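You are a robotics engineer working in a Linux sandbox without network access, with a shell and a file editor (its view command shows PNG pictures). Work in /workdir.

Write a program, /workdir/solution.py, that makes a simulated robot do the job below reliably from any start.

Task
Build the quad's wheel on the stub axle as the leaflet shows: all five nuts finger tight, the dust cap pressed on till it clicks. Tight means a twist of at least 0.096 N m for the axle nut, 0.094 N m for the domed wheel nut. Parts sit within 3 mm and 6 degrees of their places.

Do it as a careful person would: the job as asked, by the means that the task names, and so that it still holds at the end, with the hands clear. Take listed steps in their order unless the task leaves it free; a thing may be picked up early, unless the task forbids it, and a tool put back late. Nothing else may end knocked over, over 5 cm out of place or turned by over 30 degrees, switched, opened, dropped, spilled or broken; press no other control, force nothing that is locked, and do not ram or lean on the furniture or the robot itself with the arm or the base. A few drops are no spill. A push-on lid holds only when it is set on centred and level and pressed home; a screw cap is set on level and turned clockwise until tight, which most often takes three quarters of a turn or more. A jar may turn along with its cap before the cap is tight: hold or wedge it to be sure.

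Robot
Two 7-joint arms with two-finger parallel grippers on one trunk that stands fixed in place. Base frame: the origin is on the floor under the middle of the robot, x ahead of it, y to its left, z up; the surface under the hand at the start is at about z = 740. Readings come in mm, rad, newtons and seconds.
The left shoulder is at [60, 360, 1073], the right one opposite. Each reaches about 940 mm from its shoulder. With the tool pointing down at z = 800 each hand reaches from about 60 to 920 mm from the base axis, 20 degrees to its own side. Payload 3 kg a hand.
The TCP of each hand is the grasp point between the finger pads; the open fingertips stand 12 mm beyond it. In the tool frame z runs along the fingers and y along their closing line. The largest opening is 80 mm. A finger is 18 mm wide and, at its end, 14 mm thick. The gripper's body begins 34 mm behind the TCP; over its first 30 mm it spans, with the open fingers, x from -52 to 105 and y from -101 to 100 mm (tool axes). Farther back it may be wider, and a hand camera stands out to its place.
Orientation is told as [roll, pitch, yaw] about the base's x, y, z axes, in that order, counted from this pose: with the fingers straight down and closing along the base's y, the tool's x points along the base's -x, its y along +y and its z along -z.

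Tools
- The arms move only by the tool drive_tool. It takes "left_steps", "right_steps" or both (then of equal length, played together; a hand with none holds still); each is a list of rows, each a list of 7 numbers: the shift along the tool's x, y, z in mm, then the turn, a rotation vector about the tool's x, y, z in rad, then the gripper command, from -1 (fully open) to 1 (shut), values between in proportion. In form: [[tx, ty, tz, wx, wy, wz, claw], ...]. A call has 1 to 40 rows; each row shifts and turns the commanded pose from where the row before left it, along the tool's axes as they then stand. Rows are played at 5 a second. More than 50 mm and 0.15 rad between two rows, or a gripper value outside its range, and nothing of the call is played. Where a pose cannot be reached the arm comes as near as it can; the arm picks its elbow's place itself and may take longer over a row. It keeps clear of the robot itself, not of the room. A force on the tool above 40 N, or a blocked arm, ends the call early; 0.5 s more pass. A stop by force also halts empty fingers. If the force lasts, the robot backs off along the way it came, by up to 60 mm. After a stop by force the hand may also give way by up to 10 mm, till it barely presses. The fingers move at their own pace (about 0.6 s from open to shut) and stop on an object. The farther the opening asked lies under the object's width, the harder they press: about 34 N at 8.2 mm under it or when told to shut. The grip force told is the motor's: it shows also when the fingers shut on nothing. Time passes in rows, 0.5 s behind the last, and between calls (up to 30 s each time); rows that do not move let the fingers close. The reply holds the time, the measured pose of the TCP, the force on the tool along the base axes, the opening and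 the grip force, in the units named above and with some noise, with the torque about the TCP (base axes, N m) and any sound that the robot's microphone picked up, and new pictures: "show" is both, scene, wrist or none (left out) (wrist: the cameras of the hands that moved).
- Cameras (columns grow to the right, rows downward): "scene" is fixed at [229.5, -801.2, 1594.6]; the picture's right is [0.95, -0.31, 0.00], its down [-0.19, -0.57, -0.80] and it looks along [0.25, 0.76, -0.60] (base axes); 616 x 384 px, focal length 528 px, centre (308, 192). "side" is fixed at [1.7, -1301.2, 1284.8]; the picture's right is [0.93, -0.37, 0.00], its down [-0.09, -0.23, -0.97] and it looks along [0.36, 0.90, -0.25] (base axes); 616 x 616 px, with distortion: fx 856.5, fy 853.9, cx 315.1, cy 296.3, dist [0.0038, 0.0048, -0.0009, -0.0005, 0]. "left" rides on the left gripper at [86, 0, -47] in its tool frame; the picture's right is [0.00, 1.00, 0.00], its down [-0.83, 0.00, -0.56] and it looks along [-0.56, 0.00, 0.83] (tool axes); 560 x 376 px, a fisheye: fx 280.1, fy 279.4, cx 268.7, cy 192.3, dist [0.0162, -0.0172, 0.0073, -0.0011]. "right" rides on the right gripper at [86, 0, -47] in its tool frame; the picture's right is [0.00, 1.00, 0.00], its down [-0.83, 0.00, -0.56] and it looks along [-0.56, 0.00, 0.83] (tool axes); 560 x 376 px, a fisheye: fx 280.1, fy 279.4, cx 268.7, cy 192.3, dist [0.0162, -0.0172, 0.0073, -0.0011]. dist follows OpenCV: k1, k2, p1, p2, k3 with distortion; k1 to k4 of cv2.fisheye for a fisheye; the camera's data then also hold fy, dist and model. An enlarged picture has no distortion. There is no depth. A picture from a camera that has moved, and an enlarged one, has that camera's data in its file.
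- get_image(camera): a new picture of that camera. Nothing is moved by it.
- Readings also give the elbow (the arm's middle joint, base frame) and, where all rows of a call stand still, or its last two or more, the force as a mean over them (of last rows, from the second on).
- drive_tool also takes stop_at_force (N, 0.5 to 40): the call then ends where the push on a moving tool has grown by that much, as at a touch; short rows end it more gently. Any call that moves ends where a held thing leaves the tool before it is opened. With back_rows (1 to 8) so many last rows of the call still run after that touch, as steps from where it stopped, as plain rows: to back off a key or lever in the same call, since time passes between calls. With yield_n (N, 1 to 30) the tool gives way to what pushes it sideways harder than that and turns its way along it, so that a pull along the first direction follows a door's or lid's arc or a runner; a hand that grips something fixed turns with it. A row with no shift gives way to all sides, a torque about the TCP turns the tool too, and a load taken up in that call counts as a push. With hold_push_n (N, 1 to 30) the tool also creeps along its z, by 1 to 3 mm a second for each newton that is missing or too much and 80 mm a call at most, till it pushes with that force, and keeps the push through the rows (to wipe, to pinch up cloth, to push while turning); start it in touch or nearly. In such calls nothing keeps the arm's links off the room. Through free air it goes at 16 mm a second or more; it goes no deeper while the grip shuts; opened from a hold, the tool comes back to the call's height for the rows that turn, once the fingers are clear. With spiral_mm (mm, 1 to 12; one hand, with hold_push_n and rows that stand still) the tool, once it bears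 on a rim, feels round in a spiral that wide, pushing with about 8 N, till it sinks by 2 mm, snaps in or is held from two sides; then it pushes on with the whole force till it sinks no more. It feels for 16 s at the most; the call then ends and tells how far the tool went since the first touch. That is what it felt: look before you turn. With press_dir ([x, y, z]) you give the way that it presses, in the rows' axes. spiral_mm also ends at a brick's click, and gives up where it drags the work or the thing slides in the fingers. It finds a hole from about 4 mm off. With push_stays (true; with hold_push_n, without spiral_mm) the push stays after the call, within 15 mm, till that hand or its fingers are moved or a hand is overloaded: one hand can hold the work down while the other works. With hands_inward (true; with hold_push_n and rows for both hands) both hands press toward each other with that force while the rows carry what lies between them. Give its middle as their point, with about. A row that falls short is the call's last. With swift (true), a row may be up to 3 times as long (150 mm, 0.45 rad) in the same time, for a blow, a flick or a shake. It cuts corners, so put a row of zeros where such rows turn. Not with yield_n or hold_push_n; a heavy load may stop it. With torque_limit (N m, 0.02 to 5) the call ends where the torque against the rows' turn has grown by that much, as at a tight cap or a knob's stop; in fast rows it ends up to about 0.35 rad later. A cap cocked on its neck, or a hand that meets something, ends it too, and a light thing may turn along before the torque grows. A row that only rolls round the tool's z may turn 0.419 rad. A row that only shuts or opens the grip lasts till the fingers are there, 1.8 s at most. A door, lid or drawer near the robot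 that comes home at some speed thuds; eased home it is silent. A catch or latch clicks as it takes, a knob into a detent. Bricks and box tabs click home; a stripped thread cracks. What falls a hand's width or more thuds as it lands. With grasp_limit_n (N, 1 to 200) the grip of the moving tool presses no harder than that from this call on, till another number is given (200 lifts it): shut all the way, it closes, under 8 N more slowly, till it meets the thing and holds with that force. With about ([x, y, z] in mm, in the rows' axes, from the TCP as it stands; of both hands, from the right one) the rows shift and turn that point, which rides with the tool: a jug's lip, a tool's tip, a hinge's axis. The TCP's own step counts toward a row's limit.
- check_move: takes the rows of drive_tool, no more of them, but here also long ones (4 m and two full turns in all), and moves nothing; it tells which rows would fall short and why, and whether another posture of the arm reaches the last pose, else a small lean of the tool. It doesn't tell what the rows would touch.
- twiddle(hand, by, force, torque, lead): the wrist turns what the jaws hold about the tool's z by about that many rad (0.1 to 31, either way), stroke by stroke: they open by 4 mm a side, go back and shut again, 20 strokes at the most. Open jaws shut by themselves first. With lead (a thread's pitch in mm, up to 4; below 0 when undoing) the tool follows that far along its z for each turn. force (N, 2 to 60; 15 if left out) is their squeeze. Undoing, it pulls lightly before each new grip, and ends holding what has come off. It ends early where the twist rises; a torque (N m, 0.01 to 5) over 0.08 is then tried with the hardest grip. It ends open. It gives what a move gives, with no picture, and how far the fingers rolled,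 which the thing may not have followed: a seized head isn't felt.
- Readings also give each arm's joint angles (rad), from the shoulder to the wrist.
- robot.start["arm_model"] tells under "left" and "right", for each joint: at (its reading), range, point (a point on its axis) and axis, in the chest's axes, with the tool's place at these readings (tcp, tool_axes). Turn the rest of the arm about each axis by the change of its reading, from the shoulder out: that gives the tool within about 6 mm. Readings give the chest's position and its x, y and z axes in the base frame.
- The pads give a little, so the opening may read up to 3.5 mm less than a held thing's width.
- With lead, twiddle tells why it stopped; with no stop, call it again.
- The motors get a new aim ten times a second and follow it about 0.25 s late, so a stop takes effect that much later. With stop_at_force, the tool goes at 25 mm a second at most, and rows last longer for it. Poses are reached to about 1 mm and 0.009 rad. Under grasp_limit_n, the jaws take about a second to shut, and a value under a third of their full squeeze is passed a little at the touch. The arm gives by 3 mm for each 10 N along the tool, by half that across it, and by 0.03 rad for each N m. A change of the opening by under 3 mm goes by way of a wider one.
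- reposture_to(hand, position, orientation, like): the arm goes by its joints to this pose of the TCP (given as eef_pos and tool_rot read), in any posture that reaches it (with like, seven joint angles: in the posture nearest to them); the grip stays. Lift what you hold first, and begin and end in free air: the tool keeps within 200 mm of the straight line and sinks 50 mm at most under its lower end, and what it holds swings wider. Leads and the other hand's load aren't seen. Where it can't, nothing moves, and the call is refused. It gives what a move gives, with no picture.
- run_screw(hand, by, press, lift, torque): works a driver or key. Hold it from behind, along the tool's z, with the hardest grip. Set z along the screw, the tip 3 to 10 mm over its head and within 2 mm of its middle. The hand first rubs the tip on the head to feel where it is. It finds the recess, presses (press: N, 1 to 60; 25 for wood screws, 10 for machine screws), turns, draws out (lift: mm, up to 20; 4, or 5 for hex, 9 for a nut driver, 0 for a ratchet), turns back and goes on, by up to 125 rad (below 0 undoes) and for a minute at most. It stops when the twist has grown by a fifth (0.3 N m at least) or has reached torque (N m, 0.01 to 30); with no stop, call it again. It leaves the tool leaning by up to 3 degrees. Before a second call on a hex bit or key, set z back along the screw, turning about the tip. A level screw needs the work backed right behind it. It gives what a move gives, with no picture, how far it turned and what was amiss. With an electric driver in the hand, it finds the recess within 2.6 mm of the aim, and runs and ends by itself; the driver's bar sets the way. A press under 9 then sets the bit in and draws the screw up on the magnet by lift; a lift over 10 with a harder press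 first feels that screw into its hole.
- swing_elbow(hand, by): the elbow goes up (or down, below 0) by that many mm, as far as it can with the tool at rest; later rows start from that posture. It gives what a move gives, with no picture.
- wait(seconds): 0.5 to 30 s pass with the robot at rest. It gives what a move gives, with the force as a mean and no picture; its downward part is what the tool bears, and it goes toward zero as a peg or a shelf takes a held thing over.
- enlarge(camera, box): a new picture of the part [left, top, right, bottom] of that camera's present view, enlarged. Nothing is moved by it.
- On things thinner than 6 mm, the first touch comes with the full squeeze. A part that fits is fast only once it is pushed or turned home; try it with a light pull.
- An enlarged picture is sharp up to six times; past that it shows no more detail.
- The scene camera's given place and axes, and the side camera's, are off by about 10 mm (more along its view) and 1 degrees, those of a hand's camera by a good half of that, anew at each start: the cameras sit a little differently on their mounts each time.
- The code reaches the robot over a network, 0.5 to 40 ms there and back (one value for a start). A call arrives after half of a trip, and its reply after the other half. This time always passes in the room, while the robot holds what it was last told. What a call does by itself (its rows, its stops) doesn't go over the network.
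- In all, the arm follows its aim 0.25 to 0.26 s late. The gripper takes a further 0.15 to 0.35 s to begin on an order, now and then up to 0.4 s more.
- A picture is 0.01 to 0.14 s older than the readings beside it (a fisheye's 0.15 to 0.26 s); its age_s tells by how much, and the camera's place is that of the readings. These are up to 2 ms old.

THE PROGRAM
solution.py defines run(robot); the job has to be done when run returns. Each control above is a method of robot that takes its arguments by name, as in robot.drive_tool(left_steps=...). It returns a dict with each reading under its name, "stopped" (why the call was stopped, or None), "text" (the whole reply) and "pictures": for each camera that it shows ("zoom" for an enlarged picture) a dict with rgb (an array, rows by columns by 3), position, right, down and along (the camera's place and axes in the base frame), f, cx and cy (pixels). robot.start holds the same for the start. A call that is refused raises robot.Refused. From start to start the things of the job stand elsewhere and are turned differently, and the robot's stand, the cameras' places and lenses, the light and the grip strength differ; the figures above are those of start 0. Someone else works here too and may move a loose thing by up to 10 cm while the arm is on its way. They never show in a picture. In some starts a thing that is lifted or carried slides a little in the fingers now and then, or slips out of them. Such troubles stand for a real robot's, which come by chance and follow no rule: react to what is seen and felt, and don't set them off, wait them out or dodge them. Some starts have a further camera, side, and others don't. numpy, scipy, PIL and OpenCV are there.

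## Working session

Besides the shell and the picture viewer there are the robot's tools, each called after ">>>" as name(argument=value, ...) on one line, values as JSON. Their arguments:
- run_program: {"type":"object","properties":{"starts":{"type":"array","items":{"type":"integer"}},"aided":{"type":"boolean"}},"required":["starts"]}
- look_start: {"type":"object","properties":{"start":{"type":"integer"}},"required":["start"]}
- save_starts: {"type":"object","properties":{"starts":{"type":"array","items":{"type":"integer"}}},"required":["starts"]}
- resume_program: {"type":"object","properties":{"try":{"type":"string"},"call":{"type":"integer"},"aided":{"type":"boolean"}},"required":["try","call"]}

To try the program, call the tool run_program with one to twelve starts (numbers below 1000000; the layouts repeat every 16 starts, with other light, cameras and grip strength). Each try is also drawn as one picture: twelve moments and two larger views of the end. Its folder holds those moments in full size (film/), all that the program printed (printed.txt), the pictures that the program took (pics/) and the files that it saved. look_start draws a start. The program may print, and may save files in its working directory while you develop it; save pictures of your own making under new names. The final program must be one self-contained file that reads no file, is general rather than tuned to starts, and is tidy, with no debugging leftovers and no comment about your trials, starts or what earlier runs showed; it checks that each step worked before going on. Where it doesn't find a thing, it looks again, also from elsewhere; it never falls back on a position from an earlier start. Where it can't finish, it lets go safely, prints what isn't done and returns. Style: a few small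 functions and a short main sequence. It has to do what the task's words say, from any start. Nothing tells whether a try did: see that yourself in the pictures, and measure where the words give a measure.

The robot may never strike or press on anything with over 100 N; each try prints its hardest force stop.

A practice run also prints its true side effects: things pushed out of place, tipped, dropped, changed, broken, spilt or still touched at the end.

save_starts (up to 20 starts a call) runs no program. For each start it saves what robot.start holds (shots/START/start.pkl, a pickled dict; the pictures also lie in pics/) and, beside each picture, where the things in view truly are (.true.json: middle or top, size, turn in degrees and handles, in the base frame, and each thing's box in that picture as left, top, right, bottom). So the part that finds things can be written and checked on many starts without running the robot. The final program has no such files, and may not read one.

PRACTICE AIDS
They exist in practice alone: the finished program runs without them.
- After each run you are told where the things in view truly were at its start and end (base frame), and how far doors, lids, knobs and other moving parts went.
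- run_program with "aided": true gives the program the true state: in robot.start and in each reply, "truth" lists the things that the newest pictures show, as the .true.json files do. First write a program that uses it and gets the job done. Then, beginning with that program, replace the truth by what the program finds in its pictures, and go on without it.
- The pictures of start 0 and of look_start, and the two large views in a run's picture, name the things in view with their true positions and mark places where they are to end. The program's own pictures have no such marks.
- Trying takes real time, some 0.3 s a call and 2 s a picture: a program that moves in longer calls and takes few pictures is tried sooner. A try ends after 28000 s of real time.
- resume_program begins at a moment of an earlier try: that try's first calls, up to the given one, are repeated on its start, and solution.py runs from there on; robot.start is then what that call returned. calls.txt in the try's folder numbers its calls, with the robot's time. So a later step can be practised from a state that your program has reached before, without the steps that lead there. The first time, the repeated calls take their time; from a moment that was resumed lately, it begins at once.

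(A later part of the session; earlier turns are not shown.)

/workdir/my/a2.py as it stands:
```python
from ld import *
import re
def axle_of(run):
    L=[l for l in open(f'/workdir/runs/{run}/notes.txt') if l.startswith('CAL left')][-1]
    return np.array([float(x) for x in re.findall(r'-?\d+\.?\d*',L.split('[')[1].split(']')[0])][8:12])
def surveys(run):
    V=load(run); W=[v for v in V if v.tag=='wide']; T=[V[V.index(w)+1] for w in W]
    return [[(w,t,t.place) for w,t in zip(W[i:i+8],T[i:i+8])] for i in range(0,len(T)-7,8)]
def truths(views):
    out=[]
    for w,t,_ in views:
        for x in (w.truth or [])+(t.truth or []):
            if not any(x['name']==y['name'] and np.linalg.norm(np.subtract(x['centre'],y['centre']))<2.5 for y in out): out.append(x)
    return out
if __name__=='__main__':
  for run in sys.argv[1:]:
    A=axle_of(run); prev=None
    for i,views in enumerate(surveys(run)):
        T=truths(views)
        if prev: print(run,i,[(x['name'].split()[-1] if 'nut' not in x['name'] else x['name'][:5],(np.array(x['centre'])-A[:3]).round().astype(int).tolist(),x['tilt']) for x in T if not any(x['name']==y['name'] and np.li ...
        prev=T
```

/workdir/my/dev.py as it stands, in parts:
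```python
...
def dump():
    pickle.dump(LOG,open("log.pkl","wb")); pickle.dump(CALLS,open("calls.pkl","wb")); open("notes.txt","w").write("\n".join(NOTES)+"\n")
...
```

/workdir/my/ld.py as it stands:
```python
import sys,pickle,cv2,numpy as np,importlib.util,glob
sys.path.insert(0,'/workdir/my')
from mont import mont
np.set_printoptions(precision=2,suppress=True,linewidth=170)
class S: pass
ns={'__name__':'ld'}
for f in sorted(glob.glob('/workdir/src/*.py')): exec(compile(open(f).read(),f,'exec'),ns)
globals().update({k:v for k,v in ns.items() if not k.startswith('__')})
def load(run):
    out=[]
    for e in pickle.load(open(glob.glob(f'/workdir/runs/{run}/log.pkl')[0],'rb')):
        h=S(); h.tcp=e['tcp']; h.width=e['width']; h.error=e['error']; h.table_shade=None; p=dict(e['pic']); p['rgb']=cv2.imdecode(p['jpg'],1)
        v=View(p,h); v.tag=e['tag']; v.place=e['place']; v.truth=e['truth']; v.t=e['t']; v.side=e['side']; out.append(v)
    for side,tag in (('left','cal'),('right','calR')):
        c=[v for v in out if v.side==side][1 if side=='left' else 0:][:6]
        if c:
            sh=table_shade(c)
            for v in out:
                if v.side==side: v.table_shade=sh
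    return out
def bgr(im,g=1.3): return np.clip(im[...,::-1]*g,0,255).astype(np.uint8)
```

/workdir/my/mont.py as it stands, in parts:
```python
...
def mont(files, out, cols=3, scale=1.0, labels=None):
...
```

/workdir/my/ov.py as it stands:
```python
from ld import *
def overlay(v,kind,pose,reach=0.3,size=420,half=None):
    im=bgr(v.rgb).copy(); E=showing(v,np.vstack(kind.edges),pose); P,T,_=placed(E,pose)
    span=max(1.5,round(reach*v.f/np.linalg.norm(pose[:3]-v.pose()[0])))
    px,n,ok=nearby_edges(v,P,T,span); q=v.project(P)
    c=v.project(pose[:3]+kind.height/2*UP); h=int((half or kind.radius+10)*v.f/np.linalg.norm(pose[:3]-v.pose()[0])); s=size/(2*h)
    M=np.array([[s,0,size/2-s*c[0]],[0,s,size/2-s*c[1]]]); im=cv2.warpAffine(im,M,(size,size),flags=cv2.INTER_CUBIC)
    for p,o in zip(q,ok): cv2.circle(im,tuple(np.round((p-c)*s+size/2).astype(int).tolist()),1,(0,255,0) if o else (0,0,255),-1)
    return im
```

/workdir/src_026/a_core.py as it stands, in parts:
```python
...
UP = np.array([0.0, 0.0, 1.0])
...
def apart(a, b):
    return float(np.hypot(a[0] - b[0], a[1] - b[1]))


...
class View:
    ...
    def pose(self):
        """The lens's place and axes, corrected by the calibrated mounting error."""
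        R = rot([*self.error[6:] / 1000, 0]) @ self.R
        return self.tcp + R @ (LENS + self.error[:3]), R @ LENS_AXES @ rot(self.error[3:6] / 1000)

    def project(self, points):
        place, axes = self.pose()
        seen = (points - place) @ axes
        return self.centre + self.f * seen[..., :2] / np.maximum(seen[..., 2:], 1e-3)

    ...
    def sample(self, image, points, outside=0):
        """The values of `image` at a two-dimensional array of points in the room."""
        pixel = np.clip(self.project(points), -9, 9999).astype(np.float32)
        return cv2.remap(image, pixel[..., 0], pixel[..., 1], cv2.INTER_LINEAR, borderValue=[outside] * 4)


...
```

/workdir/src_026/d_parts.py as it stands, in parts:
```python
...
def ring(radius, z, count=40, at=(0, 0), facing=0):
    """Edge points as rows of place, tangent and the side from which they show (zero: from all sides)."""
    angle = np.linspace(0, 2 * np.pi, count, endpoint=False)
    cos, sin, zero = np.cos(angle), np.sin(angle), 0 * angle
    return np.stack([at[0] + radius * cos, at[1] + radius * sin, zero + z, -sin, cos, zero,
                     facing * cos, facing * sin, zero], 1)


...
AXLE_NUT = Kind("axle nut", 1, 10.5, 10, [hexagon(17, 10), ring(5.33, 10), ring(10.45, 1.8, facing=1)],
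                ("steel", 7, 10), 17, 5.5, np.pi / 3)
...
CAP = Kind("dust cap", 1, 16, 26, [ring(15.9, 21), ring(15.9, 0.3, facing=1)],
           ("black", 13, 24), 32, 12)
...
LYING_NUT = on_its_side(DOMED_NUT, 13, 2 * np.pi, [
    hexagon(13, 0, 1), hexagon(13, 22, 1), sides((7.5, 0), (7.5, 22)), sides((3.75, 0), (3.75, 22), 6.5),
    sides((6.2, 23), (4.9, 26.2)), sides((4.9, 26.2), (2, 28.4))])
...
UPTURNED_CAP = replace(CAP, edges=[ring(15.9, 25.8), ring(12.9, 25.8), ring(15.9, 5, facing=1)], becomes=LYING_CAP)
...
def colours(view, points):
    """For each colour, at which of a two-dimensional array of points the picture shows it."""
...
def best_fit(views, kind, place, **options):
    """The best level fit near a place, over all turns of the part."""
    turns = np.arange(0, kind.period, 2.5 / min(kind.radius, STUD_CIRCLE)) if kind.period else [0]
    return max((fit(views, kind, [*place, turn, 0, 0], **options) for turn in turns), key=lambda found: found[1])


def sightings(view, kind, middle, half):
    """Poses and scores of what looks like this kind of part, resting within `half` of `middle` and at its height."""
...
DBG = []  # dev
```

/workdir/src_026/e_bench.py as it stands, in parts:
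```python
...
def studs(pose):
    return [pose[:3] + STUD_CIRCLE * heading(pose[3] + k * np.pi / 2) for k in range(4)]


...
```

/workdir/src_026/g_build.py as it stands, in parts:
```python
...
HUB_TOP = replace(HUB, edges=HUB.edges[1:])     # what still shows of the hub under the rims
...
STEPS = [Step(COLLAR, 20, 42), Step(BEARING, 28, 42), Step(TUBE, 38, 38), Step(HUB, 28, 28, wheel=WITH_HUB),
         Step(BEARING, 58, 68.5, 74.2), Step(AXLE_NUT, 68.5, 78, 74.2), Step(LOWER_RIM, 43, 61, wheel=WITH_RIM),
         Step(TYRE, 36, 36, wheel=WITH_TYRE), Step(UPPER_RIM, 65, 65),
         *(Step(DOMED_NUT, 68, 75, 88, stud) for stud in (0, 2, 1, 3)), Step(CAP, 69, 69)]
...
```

```bash
cd /workdir && cat > my/h2.py <<'EOF'
from a2 import *
for run in sys.argv[1:]:
    V=[v for v in load(run) if v.tag.startswith('wheel')]; ax=axle_of(run)[:3]
    for a,b in zip(V[::2],V[1::2]):
        a.axle=b.axle=ax; name=a.tag[6:]
        hub,t=best_fit([a,b],HUB_TOP,ax+28*UP,free=(0,1,2,3)); hub=hub if t>0.35 else None
        idx=[i for i,s in enumerate(STEPS) if s.kind.name==name]; i=idx[-1] if name=='wheel bearing' and hub is not None else idx[0]
        def tr(step,top,stud=None):
            tg=ax if hub is None or step.kind is AXLE_NUT else np.r_[(hub if stud is None else studs(hub)[stud])[:2],ax[2]]
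            p,s=max((best_fit([a,b],step.kind,tg+z*UP,free=(0,1,2,3)) for z in np.arange(step.seat,top+1,3)),key=lambda f:f[1])
            return f"{s:.2f}/{p[2]-ax[2]-step.seat:+.1f}/{apart(p,tg):.1f}"
        if name in('domed nut','upper rim half'): print(run,round(a.t),name,tr(STEPS[i],STEPS[i].seat) if name!='domed nut' else '','studs',[tr(STEPS[9],84,k) for k in range(4)],'cap',tr(STEPS[-1],84))
        else: print(run,round(a.t),name,tr(STEPS[i],STEPS[i].seat),tr(STEPS[i],84),'| absent',STEPS[min(i+1,13)].kind.name,tr(STEPS[min(i+1,13)],84))
EOF
cd my && time python3 h2.py 025_start1 025_start12 025_start3 024_start6 024_start9 024_start1 024_start12 2>&1 | cut -c1-170
```

```text
025_start1 171 brass collar 0.67/+0.3/0.8 0.68/+0.5/0.8 | absent wheel bearing 0.33/-2.9/0.4
025_start1 219 wheel bearing 0.63/-0.3/0.7 0.72/-0.2/0.5 | absent distance tube 0.41/-0.3/0.3
025_start1 259 distance tube 0.71/-0.5/0.6 0.75/-0.4/0.6 | absent wheel hub 0.08/+30.5/2.1
025_start1 571 wheel hub 0.72/-0.2/0.3 0.72/-0.2/0.3 | absent wheel bearing 0.50/+7.7/0.2
025_start1 608 wheel bearing 0.63/-1.1/0.4 0.63/-1.1/0.4 | absent axle nut 0.57/+3.7/0.1
025_start1 773 axle nut 0.80/-0.1/0.7 0.80/-0.1/0.7 | absent lower rim half 0.53/-0.8/0.4
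025_start1 814 lower rim half 0.68/+0.3/0.2 0.68/+0.3/0.2 | absent tyre 0.31/+15.2/0.7
025_start1 865 tyre 0.63/+0.3/0.7 0.63/+0.3/0.7 | absent upper rim half 0.55/-1.1/0.7
025_start1 908 upper rim half 0.76/+0.7/0.3 studs ['0.60/+2.4/0.8', '0.61/+1.7/1.2', '0.55/+15.1/0.8', '0.63/-0.9/2.2'] cap 0.60/+9.3/0.5
025_start1 1039 domed nut  studs ['0.42/+0.5/0.2', '0.49/+8.8/1.1', '0.56/+3.1/0.2', '0.80/-0.2/0.5'] cap 0.49/+12.0/0.3
025_start1 1458 domed nut  studs ['0.36/+7.1/2.2', '0.78/+0.1/0.3', '0.42/+3.9/0.5', '0.71/-0.4/0.2'] cap 0.51/+15.4/0.8
025_start1 1681 domed nut  studs ['0.81/+0.5/0.2', '0.75/+0.3/0.4', '0.55/+1.8/1.4', '0.84/+0.3/0.3'] cap 0.47/+4.7/0.7
025_start1 2169 domed nut  studs ['0.79/-0.5/0.6', '0.93/-0.0/0.0', '0.84/+0.3/0.2', '0.85/+0.1/0.2'] cap 0.59/+12.4/0.7
025_start1 2175 domed nut  studs ['0.77/-0.2/0.5', '0.79/+0.1/0.1', '0.88/-0.7/0.7', '0.91/-0.3/0.4'] cap 0.53/+2.0/0.4
025_start1 2224 domed nut  studs ['0.86/-0.2/0.9', '0.80/+0.3/0.3', '0.83/+0.4/0.0', '0.80/-0.1/0.6'] cap 0.59/+12.3/0.6
025_start1 2373 domed nut  studs ['0.78/-0.2/0.5', '0.84/-0.2/0.8', '0.78/+0.1/0.2', '0.88/+0.1/0.2'] cap 0.55/+14.3/1.0
025_start1 2416 dust cap 0.75/-1.1/0.1 0.79/-0.4/0.2 | absent dust cap 0.79/-0.4/0.2
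025_start1 2422 dust cap 0.85/-0.6/0.4 0.85/-0.6/0.4 | absent dust cap 0.85/-0.6/0.4
025_start12 179 brass collar 0.79/+0.1/0.3 0.81/+0.1/0.3 | absent wheel bearing 0.30/-3.6/0.3
025_start12 228 wheel bearing 0.85/-0.9/0.2 0.85/-0.9/0.2 | absent distance tube 0.39/-0.1/0.5
025_start12 298 distance tube 0.88/-0.7/0.2 0.88/-0.7/0.2 | absent wheel hub 0.09/+0.7/1.0
025_start12 476 wheel hub 0.88/-0.5/0.0 0.88/-0.5/0.0 | absent wheel bearing 0.52/+4.8/0.5
025_start12 520 wheel bearing 0.67/-0.5/0.4 0.67/-0.5/0.4 | absent axle nut 0.57/+7.4/0.3
025_start12 648 axle nut 0.99/+0.3/0.2 0.99/+0.3/0.2 | absent lower rim half 0.55/+1.9/0.4
025_start12 695 lower rim half 0.77/-0.5/1.0 0.77/-0.5/1.0 | absent tyre 0.41/+14.7/1.5
025_start12 753 tyre 0.73/+0.4/0.8 0.73/+0.4/0.8 | absent upper rim half 0.62/-1.5/0.5
025_start12 793 upper rim half 0.87/+0.5/1.2 studs ['0.57/+1.0/0.9', '0.57/+8.5/0.6', '0.61/+16.2/0.7', '0.58/+1.9/1.1'] cap 0.52/+11.1/0.2
025_start12 959 domed nut  studs ['0.48/+12.6/0.4', '0.53/+10.0/0.4', '0.56/+1.4/1.6', '0.85/-0.1/0.3'] cap 0.44/+2.5/0.9
025_start12 1326 domed nut  studs ['0.49/+8.8/1.3', '0.97/-0.2/0.1', '0.57/+2.3/2.1', '0.89/-0.2/0.1'] cap 0.50/+0.6/1.2
025_start12 1493 domed nut  studs ['0.81/-0.3/0.1', '0.96/-0.3/0.1', '0.51/+6.6/0.5', '0.89/-0.2/0.0'] cap 0.47/+9.7/1.6
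025_start12 1824 domed nut  studs ['0.92/-0.1/0.3', '0.85/+0.2/0.2', '0.88/+0.2/0.2', '0.94/-0.1/0.2'] cap 0.49/+4.1/0.8
025_start12 1830 domed nut  studs ['0.91/-0.4/0.3', '0.96/-0.3/0.4', '0.91/-0.4/0.3', '0.90/-0.4/0.3'] cap 0.49/+11.0/0.3
025_start12 1880 dust cap 0.80/-0.4/0.2 0.81/-0.4/0.2 | absent dust cap 0.81/-0.4/0.2
025_start12 1887 dust cap 0.83/-1.2/0.7 0.83/-1.2/0.7 | absent dust cap 0.83/-1.2/0.7
025_start12 1931 dust cap 0.74/-0.3/0.2 0.74/-0.3/0.2 | absent dust cap 0.74/-0.3/0.2
025_start12 1937 dust cap 0.78/-0.5/0.2 0.79/-0.5/0.2 | absent dust cap 0.79/-0.5/0.2
025_start12 1952 dust cap 0.75/-0.3/0.3 0.78/-0.3/0.2 | absent dust cap 0.78/-0.3/0.2
025_start3 199 brass collar 0.84/+0.1/0.3 0.84/+0.1/0.3 | absent wheel bearing 0.35/-1.7/0.6
025_start3 285 wheel bearing 0.84/-0.7/0.2 0.84/-0.7/0.2 | absent distance tube 0.40/-1.2/0.2
025_start3 337 distance tube 0.77/-0.7/0.2 0.77/-0.7/0.2 | absent wheel hub 0.08/-0.4/0.8
025_start3 709 wheel hub 0.87/-0.3/0.1 0.87/-0.3/0.1 | absent wheel bearing 0.52/+6.6/1.5
025_start3 753 wheel bearing 0.64/-0.6/0.3 0.64/-0.6/0.3 | absent axle nut 0.60/+8.5/0.5
025_start3 898 axle nut 0.96/+0.1/0.2 0.96/+0.1/0.2 | absent lower rim half 0.55/-0.2/0.3
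025_start3 940 lower rim half 0.76/+0.5/0.8 0.76/+0.5/0.8 | absent tyre 0.40/+14.7/1.6
025_start3 994 tyre 0.71/+0.4/0.6 0.71/+0.4/0.6 | absent upper rim half 0.58/-1.0/1.1
025_start3 1038 upper rim half 0.82/+0.8/0.8 studs ['0.57/+1.3/0.9', '0.51/+15.8/1.1', '0.56/+16.0/0.7', '0.58/+3.4/0.7'] cap 0.50/+0.7/1.1
025_start3 1527 domed nut  studs ['0.38/+7.4/1.7', '0.32/-0.5/0.4', '0.42/+16.3/0.9', '0.96/-0.1/0.1'] cap 0.48/+10.3/1.3
025_start3 2122 domed nut  studs ['0.34/+1.8/2.3', '0.30/-1.3/1.7', '0.36/+3.5/0.9', '0.91/-0.2/0.1'] cap 0.51/+0.7/0.9
025_start3 2165 domed nut  studs ['0.38/+6.7/1.1', '0.33/+13.6/1.4', '0.42/+2.4/0.5', '0.90/-0.5/0.1'] cap 0.51/+12.4/1.2
025_start3 2357 domed nut  studs ['0.39/+1.3/1.9', '0.92/-0.3/0.0', '0.51/+5.6/1.4', '0.92/-0.4/0.1'] cap 0.47/-0.3/1.3
025_start3 2710 domed nut  studs ['0.88/+0.2/0.1', '0.90/+0.2/0.1', '0.89/+0.1/0.1', '0.50/-0.2/2.6'] cap 0.51/+14.6/0.7
025_start3 2760 domed nut  studs ['0.90/-0.1/0.1', '0.89/-0.0/0.2', '0.95/-0.2/0.1', '0.58/+3.2/1.1'] cap 0.45/+11.4/0.6
025_start3 2809 domed nut  studs ['0.91/-0.0/0.1', '0.87/-0.1/0.1', '0.91/-0.1/0.1', '0.45/+15.9/0.7'] cap 0.59/+11.2/0.6
025_start3 2815 domed nut  studs ['0.94/-0.0/0.3', '0.89/-0.2/0.2', '0.96/-0.3/0.1', '0.48/+8.0/3.0'] cap 0.50/+10.3/0.5
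025_start3 2865 domed nut  studs ['0.94/-0.6/0.3', '0.86/-0.2/0.1', '0.86/-0.5/0.1', '0.42/+16.0/0.7'] cap 0.56/+11.7/0.6
025_start3 2871 domed nut  studs ['0.96/+0.1/0.2', '0.88/-0.3/0.2', '0.96/-0.2/0.2', '0.51/-1.3/2.0'] cap 0.47/+10.3/0.6
025_start3 2923 domed nut  studs ['0.96/-0.1/0.1', '0.88/-0.1/0.1', '0.86/-0.0/0.1', '0.40/+5.1/0.9'] cap 0.52/+0.8/0.3
025_start3 2930 domed nut  studs ['0.92/-0.1/0.3', '0.89/-0.2/0.1', '0.93/-0.2/0.0', '0.54/+4.1/0.7'] cap 0.45/+10.1/0.6
025_start3 2979 domed nut  studs ['0.94/-0.0/0.1', '0.82/+0.1/0.1', '0.96/-0.1/0.1', '0.42/+16.5/0.7'] cap 0.46/+12.7/0.9
025_start3 2985 domed nut  studs ['0.89/+0.3/0.5', '0.88/-0.3/0.0', '0.96/-0.4/0.0', '0.48/-1.5/2.5'] cap 0.49/+10.8/0.4
024_start6 159 brass collar 0.77/-0.1/0.2 0.77/-0.1/0.2 | absent wheel bearing 0.30/-4.2/0.5
024_start9 201 brass collar 0.78/+0.0/0.2 0.81/+0.1/0.2 | absent wheel bearing 0.29/-3.1/0.2
024_start1 204 brass collar 0.75/-0.6/0.3 0.75/-0.5/0.2 | absent wheel bearing 0.33/-3.6/0.6
024_start1 208 brass collar 0.76/-0.2/0.2 0.76/-0.2/0.2 | absent wheel bearing 0.34/-4.0/0.3
real	9m37.319s
user	9m16.274s
sys	0m7.446s
```

```bash
cd /workdir && cat > my/h3.py <<'EOF'
from a2 import *
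for run in sys.argv[1:]:
    V=[v for v in load(run) if v.tag.startswith('wheel')]; ax=axle_of(run)[:3]; nb=0; seen=set()
    for a,b in zip(V[::2],V[1::2]):
        name=a.tag[6:]; idx=[i for i,s in enumerate(STEPS) if s.kind.name==name]; i=idx[min(nb,1)] if name=='wheel bearing' else idx[-1]; nb+=name=='wheel bearing'
        def fr(step):
            c,r,z=step.kind.colour
            return [round(colours(v,ax+step.seat*UP+ring(r,z)[None,:,:3])[c].mean(),2) for v in (a,b)]
        nx=STEPS[min(i+1,13)]
        if i not in seen or i==13: print(run,name,np.array(fr(STEPS[i])),'| absent',nx.kind.name,np.array(fr(nx)))
        seen.add(i)
EOF
cd my && time python3 h3.py 025_start1 025_start12 025_start3 2>&1 | cut -c1-170
```

```text
025_start1 brass collar [0.75 0.75] | absent wheel bearing [0. 0.]
025_start1 wheel bearing [0.8 0.8] | absent distance tube [0.85 0.85]
025_start1 distance tube [1. 1.] | absent wheel hub [0.05 0.08]
025_start1 wheel hub [1. 1.] | absent wheel bearing [0. 0.]
025_start1 wheel bearing [0.82 0.85] | absent axle nut [0.75 0.75]
025_start1 axle nut [1. 1.] | absent lower rim half [0. 0.]
025_start1 lower rim half [0.95 0.95] | absent tyre [0.   0.05]
025_start1 tyre [0.42 0.8 ] | absent upper rim half [0. 0.]
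025_start1 upper rim half [1. 1.] | absent domed nut [0.55 0.65]
025_start1 domed nut [0.57 0.75] | absent dust cap [0.12 0.22]
025_start1 dust cap [0.65 0.85] | absent dust cap [0.65 0.85]
025_start1 dust cap [0.65 0.88] | absent dust cap [0.65 0.88]
025_start12 brass collar [0.72 0.72] | absent wheel bearing [0. 0.]
025_start12 wheel bearing [0.8 0.8] | absent distance tube [0.88 0.82]
025_start12 distance tube [1. 1.] | absent wheel hub [0.1  0.05]
025_start12 wheel hub [1. 1.] | absent wheel bearing [0. 0.]
025_start12 wheel bearing [0.82 0.82] | absent axle nut [0.78 0.72]
025_start12 axle nut [1. 1.] | absent lower rim half [0. 0.]
025_start12 lower rim half [0.92 0.92] | absent tyre [0.1 0. ]
025_start12 tyre [0.45 0.62] | absent upper rim half [0. 0.]
025_start12 upper rim half [1. 1.] | absent domed nut [0.4  0.45]
025_start12 domed nut [0.28 0.62] | absent dust cap [0.12 0.15]
025_start12 dust cap [0.6  0.72] | absent dust cap [0.6  0.72]
025_start12 dust cap [0.72 0.7 ] | absent dust cap [0.72 0.7 ]
025_start12 dust cap [0.7  0.75] | absent dust cap [0.7  0.75]
025_start12 dust cap [0.62 0.75] | absent dust cap [0.62 0.75]
025_start12 dust cap [0.65 0.8 ] | absent dust cap [0.65 0.8 ]
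025_start3 brass collar [0.75 0.72] | absent wheel bearing [0. 0.]
025_start3 wheel bearing [0.8 0.8] | absent distance tube [0.8 0.8]
025_start3 distance tube [1. 1.] | absent wheel hub [0.15 0.08]
025_start3 wheel hub [1. 1.] | absent wheel bearing [0. 0.]
025_start3 wheel bearing [0.82 0.85] | absent axle nut [0.72 0.72]
025_start3 axle nut [1. 1.] | absent lower rim half [0.18 0.1 ]
025_start3 lower rim half [0.92 0.78] | absent tyre [0.1 0. ]
025_start3 tyre [0.55 0.35] | absent upper rim half [0. 0.]
025_start3 upper rim half [1. 1.] | absent domed nut [0.6  0.88]
025_start3 domed nut [0.38 0.85] | absent dust cap [0.1  0.18]
real	0m23.967s
user	0m16.287s
sys	0m7.002s
```

```bash
cd /workdir && cat > my/a5.py <<'EOF'
from a2 import *
from ov import overlay
ims=[];lab=[]
for run in sys.argv[1:]:
    A=axle_of(run)
    for k,views in enumerate(surveys(run)[:4]):
        for w,t,m in views:
            R={}
            for kind in (CAP,UPTURNED_CAP):
                DBG.clear(); F=sightings(t,kind,m,135)
                for (p,s),d in zip(F,DBG):
                    if s>0.5:
                        key=next((q for q in R if apart(q,p)<10),tuple(p[:2].round())); R.setdefault(key,[]).append(f"{'up' if kind is CAP else 'OVER'} {s:.2f} ({d[0]:.2f} {d[1]:.2f})")
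                        if kind is UPTURNED_CAP and k==1: ims.append(overlay(t,kind,p,size=260)); lab.append(f"{run[9:]} {s:.2f}")
            for q,v in R.items(): print(run,k,np.array(q),v)
mont(ims[:24],'m1.png',6,1,lab)
EOF
cd my && time python3 a5.py 026_start0 026_start6 026_start9 026_start14 025_start1 025_start8 025_start12 2>&1 | cut -c1-170
```

```text
026_start0 0 [758. 278.] ['up 0.92 (0.86 0.95)', 'OVER 0.75 (0.67 0.79)']
026_start0 0 [ 723. -163.] ['up 0.59 (0.43 0.68)']
026_start0 0 [636. 248.] ['up 0.60 (0.67 0.56)', 'OVER 0.62 (0.57 0.65)']
026_start0 1 [749. 227.] ['up 0.87 (0.79 0.90)', 'OVER 0.86 (0.78 0.90)']
026_start0 1 [749. 232.] ['up 0.92 (0.80 0.98)', 'OVER 0.93 (0.87 0.97)']
026_start0 1 [640. 243.] ['up 0.59 (0.59 0.59)', 'OVER 0.60 (0.53 0.63)']
026_start0 1 [634. 248.] ['OVER 0.51 (0.54 0.49)']
026_start0 2 [748. 229.] ['up 0.96 (0.87 1.00)', 'OVER 0.95 (0.84 1.00)']
026_start0 3 [749. 228.] ['up 0.95 (0.86 1.00)', 'OVER 0.93 (0.83 0.99)']
026_start0 3 [646. 251.] ['OVER 0.52 (0.33 0.61)']
026_start6 0 [867. 262.] ['up 0.90 (0.80 0.95)', 'OVER 0.71 (0.62 0.75)']
026_start6 0 [966. 336.] ['OVER 0.50 (0.31 0.60)']
026_start6 0 [866. 255.] ['up 0.61 (0.62 0.60)', 'OVER 0.53 (0.58 0.51)']
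026_start6 1 [916. 272.] ['up 0.87 (0.81 0.91)', 'OVER 0.83 (0.84 0.82)']
026_start6 1 [915. 276.] ['up 0.93 (0.82 0.98)', 'OVER 0.94 (0.87 0.98)']
026_start6 1 [741. 293.] ['up 0.56 (0.52 0.57)', 'OVER 0.59 (0.49 0.64)']
026_start6 1 [734. 297.] ['OVER 0.53 (0.45 0.56)']
026_start6 2 [915. 274.] ['up 0.89 (0.83 0.93)', 'OVER 0.93 (0.85 0.97)']
026_start6 2 [742. 295.] ['OVER 0.54 (0.44 0.59)']
026_start6 2 [ 855. -235.] ['up 0.57 (0.47 0.63)']
026_start6 3 [912. 275.] ['up 0.80 (0.82 0.79)', 'OVER 0.86 (0.82 0.88)']
026_start6 3 [971. 354.] ['OVER 0.53 (0.27 0.67)']
026_start9 0 [753. 398.] ['up 0.52 (0.37 0.59)']
026_start9 0 [982. 263.] ['OVER 0.55 (0.27 0.69)']
026_start9 0 [ 714. -132.] ['up 0.91 (0.88 0.92)', 'OVER 0.77 (0.75 0.78)']
026_start9 0 [ 714. -132.] ['up 0.95 (0.89 0.98)', 'OVER 0.71 (0.70 0.71)']
026_start9 0 [736. 247.] ['OVER 0.59 (0.57 0.59)']
026_start9 1 [773. 421.] ['up 0.58 (0.38 0.67)']
026_start9 1 [ 752. -144.] ['up 0.58 (0.63 0.55)', 'OVER 0.91 (0.80 0.97)']
026_start9 2 [ 748. -148.] ['up 0.76 (0.79 0.75)', 'OVER 0.89 (0.81 0.93)']
026_start9 2 [ 854. -283.] ['up 0.52 (0.48 0.54)']
026_start9 2 [ 744. -151.] ['up 0.65 (0.86 0.54)', 'OVER 0.88 (0.80 0.92)']
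026_start9 3 [ 750. -151.] ['up 0.54 (0.50 0.57)', 'OVER 0.65 (0.62 0.66)']
026_start14 0 [630. 265.] ['up 0.96 (0.89 1.00)', 'OVER 0.82 (0.70 0.88)']
026_start14 1 [741. 294.] ['up 0.58 (0.62 0.56)', 'OVER 0.63 (0.59 0.65)']
026_start14 1 [735. 298.] ['OVER 0.57 (0.57 0.57)']
026_start14 2 [956. 334.] ['OVER 0.54 (0.30 0.66)']
026_start14 2 [ 853. -233.] ['up 0.67 (0.55 0.73)']
025_start1 0 [583. 487.] ['up 0.52 (0.32 0.62)']
025_start1 0 [429. 152.] ['up 0.94 (0.83 1.00)', 'OVER 0.76 (0.64 0.82)']
025_start1 0 [430. 152.] ['up 0.93 (0.86 0.96)', 'OVER 0.75 (0.72 0.76)']
025_start1 1 [543. 253.] ['up 0.51 (0.37 0.58)']
025_start1 1 [525. 409.] ['up 0.54 (0.36 0.63)']
025_start1 1 [370. 146.] ['up 0.94 (0.86 0.97)', 'OVER 0.80 (0.70 0.85)']
025_start1 2 [ 646. -280.] ['OVER 0.50 (0.33 0.59)']
025_start1 2 [369. 146.] ['up 0.93 (0.83 0.98)', 'OVER 0.71 (0.67 0.73)']
025_start1 2 [370. 146.] ['up 0.93 (0.86 0.96)', 'OVER 0.77 (0.75 0.78)']
025_start1 3 [583. 186.] ['up 0.55 (0.29 0.68)']
025_start1 3 [369. 146.] ['up 0.93 (0.83 0.98)', 'OVER 0.79 (0.67 0.84)']
025_start1 3 [371. 147.] ['up 0.96 (0.87 1.00)', 'OVER 0.69 (0.73 0.67)']
025_start8 0 [972. 240.] ['OVER 0.50 (0.32 0.59)']
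025_start8 0 [975. 254.] ['OVER 0.54 (0.27 0.68)']
025_start8 0 [606. 226.] ['up 0.96 (0.87 1.00)', 'OVER 0.79 (0.69 0.84)']
025_start8 0 [736. 247.] ['OVER 0.55 (0.59 0.53)']
025_start8 1 [779. 411.] ['up 0.58 (0.38 0.67)']
025_start8 1 [745. 380.] ['up 0.51 (0.31 0.62)']
025_start8 1 [579. -25.] ['up 0.96 (0.92 0.98)', 'OVER 0.77 (0.70 0.80)']
025_start8 2 [798. 477.] ['up 0.54 (0.29 0.67)']
025_start8 2 [799. 456.] ['OVER 0.52 (0.34 0.61)']
025_start8 2 [ 853. -284.] ['up 0.62 (0.55 0.65)']
025_start8 2 [579. -25.] ['up 0.90 (0.87 0.92)', 'OVER 0.82 (0.73 0.87)']
025_start8 3 [975. 254.] ['OVER 0.54 (0.27 0.68)']
025_start8 3 [579. -26.] ['up 0.93 (0.82 0.98)', 'OVER 0.68 (0.65 0.70)']
025_start8 3 [579. -25.] ['up 0.93 (0.88 0.96)', 'OVER 0.76 (0.73 0.78)']
025_start12 0 [693. 321.] ['up 0.89 (0.82 0.93)', 'OVER 0.71 (0.63 0.75)']
025_start12 0 [578. 444.] ['up 0.51 (0.36 0.58)']
025_start12 0 [615. 441.] ['up 0.53 (0.31 0.64)']
025_start12 0 [585. 296.] ['OVER 0.65 (0.59 0.67)']
025_start12 1 [538. 372.] ['OVER 0.51 (0.27 0.63)']
real	1m45.910s
user	1m41.900s
sys	0m4.197s
```

View /workdir/my/m1.png

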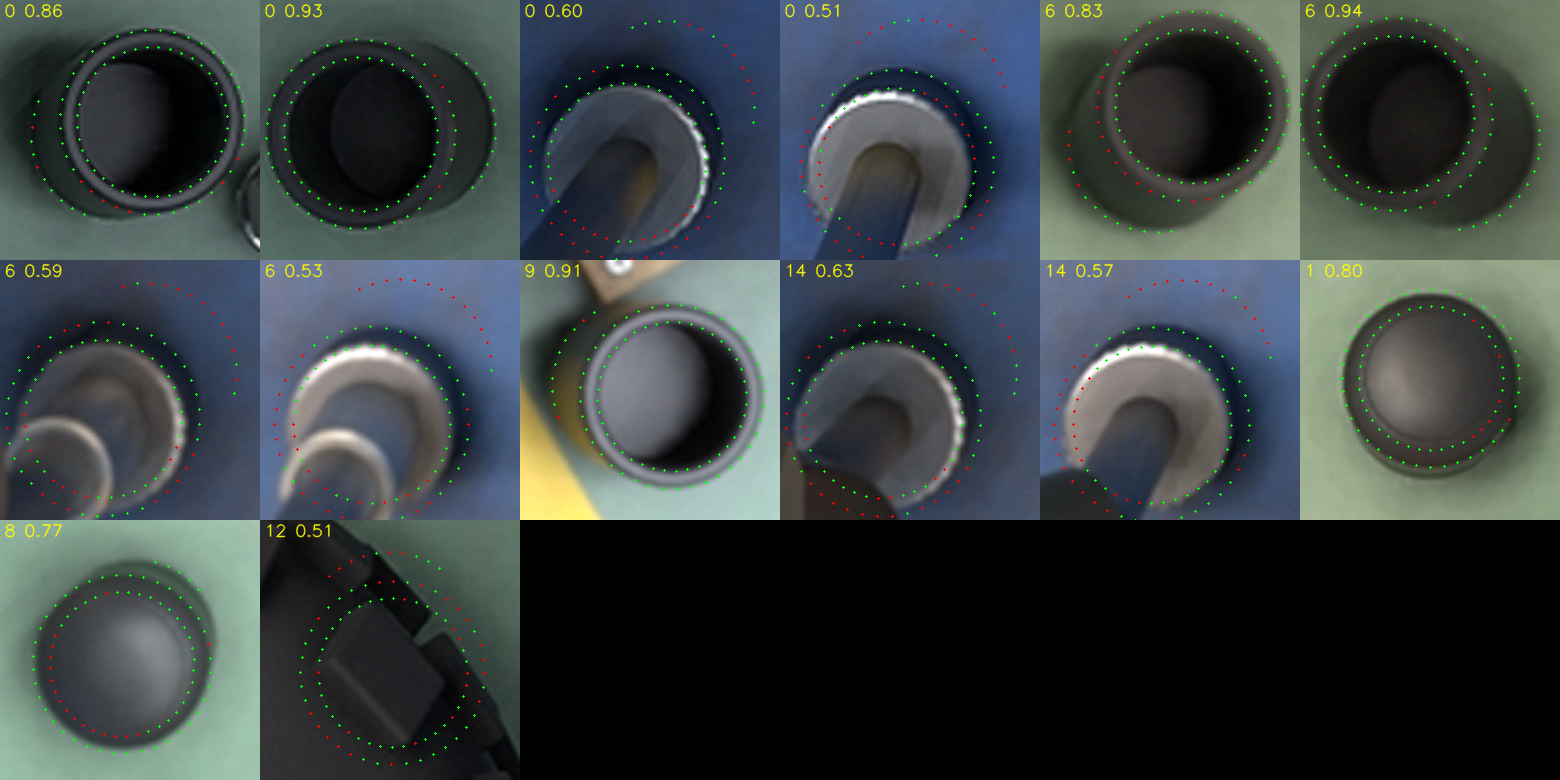

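```bash
cd /workdir && cat > my/a6.py <<'EOF'
from a2 import *
def hollow(view,pose):
    rim,inside=(view.sample(view.log,pose[:3]+ring(r,CAP.height)[None,:,:3]).mean() for r in (14.4,11))
    return rim-inside
for run in sys.argv[1:]:
    for k,views in enumerate(surveys(run)[:4]):
        for w,t,m in views:
            o=[f"{'up' if kind is CAP else 'OVER'} {p[:2].round()} {s:.2f} h {hollow(t,p):+.2f}" for kind in (CAP,UPTURNED_CAP) for p,s in sightings(t,kind,m,135) if s>0.64]
            if o: print(run,k,o)
EOF
cd my && time python3 a6.py 026_start0 026_start6 026_start9 026_start14 025_start1 025_start8 025_start12 025_start3 2>&1 | cut -c1-170
```

```text
026_start0 0 ['up [758. 278.] 0.92 h -0.14', 'OVER [758. 278.] 0.75 h -0.15']
026_start0 1 ['up [749. 227.] 0.87 h +0.45', 'OVER [749. 229.] 0.86 h +0.65']
026_start0 1 ['up [749. 232.] 0.92 h +0.31', 'OVER [749. 230.] 0.93 h +0.52']
026_start0 2 ['up [748. 229.] 0.96 h +0.52', 'OVER [749. 230.] 0.95 h +0.60']
026_start0 3 ['up [749. 228.] 0.95 h +0.48', 'OVER [749. 229.] 0.93 h +0.63']
026_start6 0 ['up [867. 262.] 0.90 h -0.05', 'OVER [866. 264.] 0.71 h -0.14']
026_start6 1 ['up [916. 272.] 0.87 h +0.50', 'OVER [914. 274.] 0.83 h +0.61']
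026_start6 1 ['up [915. 276.] 0.93 h +0.33', 'OVER [914. 274.] 0.94 h +0.53']
026_start6 2 ['up [915. 274.] 0.89 h +0.58', 'OVER [914. 274.] 0.93 h +0.59']
026_start6 3 ['up [912. 275.] 0.80 h +0.38', 'OVER [914. 274.] 0.86 h +0.61']
026_start9 0 ['up [ 714. -132.] 0.91 h +0.10', 'OVER [ 717. -132.] 0.77 h -0.16']
026_start9 0 ['up [ 714. -132.] 0.95 h +0.07', 'OVER [ 712. -132.] 0.71 h -0.13']
026_start9 1 ['OVER [ 748. -151.] 0.91 h +0.69']
026_start9 2 ['up [ 748. -148.] 0.76 h +0.17', 'OVER [ 748. -151.] 0.89 h +0.60']
026_start9 2 ['up [ 744. -151.] 0.65 h +0.12', 'OVER [ 747. -151.] 0.88 h +0.43']
026_start9 3 ['OVER [ 747. -151.] 0.65 h +0.49']
026_start14 0 ['up [630. 265.] 0.96 h -0.06', 'OVER [630. 266.] 0.82 h -0.15']
026_start14 2 ['up [ 853. -233.] 0.67 h +0.30']
025_start1 0 ['up [429. 152.] 0.94 h -0.04', 'OVER [429. 151.] 0.76 h -0.12']
025_start1 0 ['up [430. 152.] 0.93 h +0.10', 'OVER [430. 155.] 0.75 h -0.17']
025_start1 1 ['up [370. 146.] 0.94 h -0.10', 'OVER [370. 146.] 0.80 h -0.14']
025_start1 2 ['up [369. 146.] 0.93 h +0.09', 'OVER [371. 144.] 0.71 h -0.17']
025_start1 2 ['up [370. 146.] 0.93 h +0.08', 'OVER [372. 148.] 0.77 h -0.17']
025_start1 3 ['up [369. 146.] 0.93 h -0.01', 'OVER [370. 145.] 0.79 h -0.17']
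025_start1 3 ['up [371. 147.] 0.96 h +0.15', 'OVER [372. 149.] 0.69 h -0.16']
025_start8 0 ['up [606. 226.] 0.96 h -0.05', 'OVER [607. 228.] 0.79 h -0.14']
025_start8 1 ['up [579. -25.] 0.96 h -0.04', 'OVER [579. -26.] 0.77 h -0.11']
025_start8 2 ['up [579. -25.] 0.90 h +0.02', 'OVER [580. -24.] 0.82 h -0.14']
025_start8 3 ['up [579. -26.] 0.93 h +0.03', 'OVER [582. -25.] 0.68 h +0.09']
025_start8 3 ['up [579. -25.] 0.93 h +0.08', 'OVER [580. -24.] 0.76 h -0.12']
025_start12 0 ['up [693. 321.] 0.89 h -0.14', 'OVER [693. 321.] 0.71 h -0.15']
025_start12 0 ['OVER [585. 296.] 0.65 h -0.41']
025_start3 0 ['up [702.  77.] 0.93 h +0.02', 'OVER [704.  76.] 0.78 h -0.18']
025_start3 0 ['up [702.  77.] 0.95 h +0.11', 'OVER [700.  76.] 0.64 h -0.13']
025_start3 1 ['up [703.  77.] 0.93 h -0.06', 'OVER [703.  77.] 0.83 h -0.11']
025_start3 2 ['up [574.  60.] 0.93 h -0.08', 'OVER [574.  60.] 0.80 h -0.15']
025_start3 2 ['up [573.  61.] 0.93 h +0.07', 'OVER [574.  63.] 0.76 h -0.17']
025_start3 3 ['up [574.  60.] 0.96 h -0.14', 'OVER [574.  60.] 0.87 h -0.14']
real	2m18.646s
user	2m6.877s
sys	0m8.289s
```

```bash
cd /workdir && cat > my/a7.py <<'EOF'
from a2 import *
from ov import overlay
ims=[];lab=[]; keep=[]
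for run,ks,p in (('025_start3',(3,4,5),[561,165,740]),('026_start0',(2,3),[714,378,740]),('026_start6',(2,3),[840,281,740]),('026_start9',(2,),[710,264,750]),('026_start14',(3,),[673,398,740]),('026_start14',(3,),[699,411,740])):
    S=surveys(run); p=np.array(p,float)
    for k in ks:
        for w,t,m in S[k]:
            if abs(p-m)[:2].max()<135:
                F=sightings(t,LYING_NUT,p,14); pose,share=max(F,key=lambda f:f[1])
                keep.append((t,pose,share))
                im=overlay(t,LYING_NUT,pose,size=260,half=24)
                c=t.project(pose[:3]+6.5*UP); h=24*t.f/np.linalg.norm(pose[:3]-t.pose()[0]); s=260/(2*h)
                raw=cv2.warpAffine(bgr(t.rgb),np.array([[s,0,130-s*c[0]],[0,s,130-s*c[1]]]),(260,260),flags=cv2.INTER_CUBIC)
                ims+= [im,raw]; lab+=[f"{len(keep)-1}: {share:.2f}",""]
pickle.dump([(t.__dict__,p,s) for t,p,s in keep],open('lying.pkl','wb'))
mont(ims[:28],'m1.png',6,1,lab)
EOF
cd my && time python3 a7.py
```

```text
real	0m31.150s
user	0m25.204s
sys	0m6.477s
```

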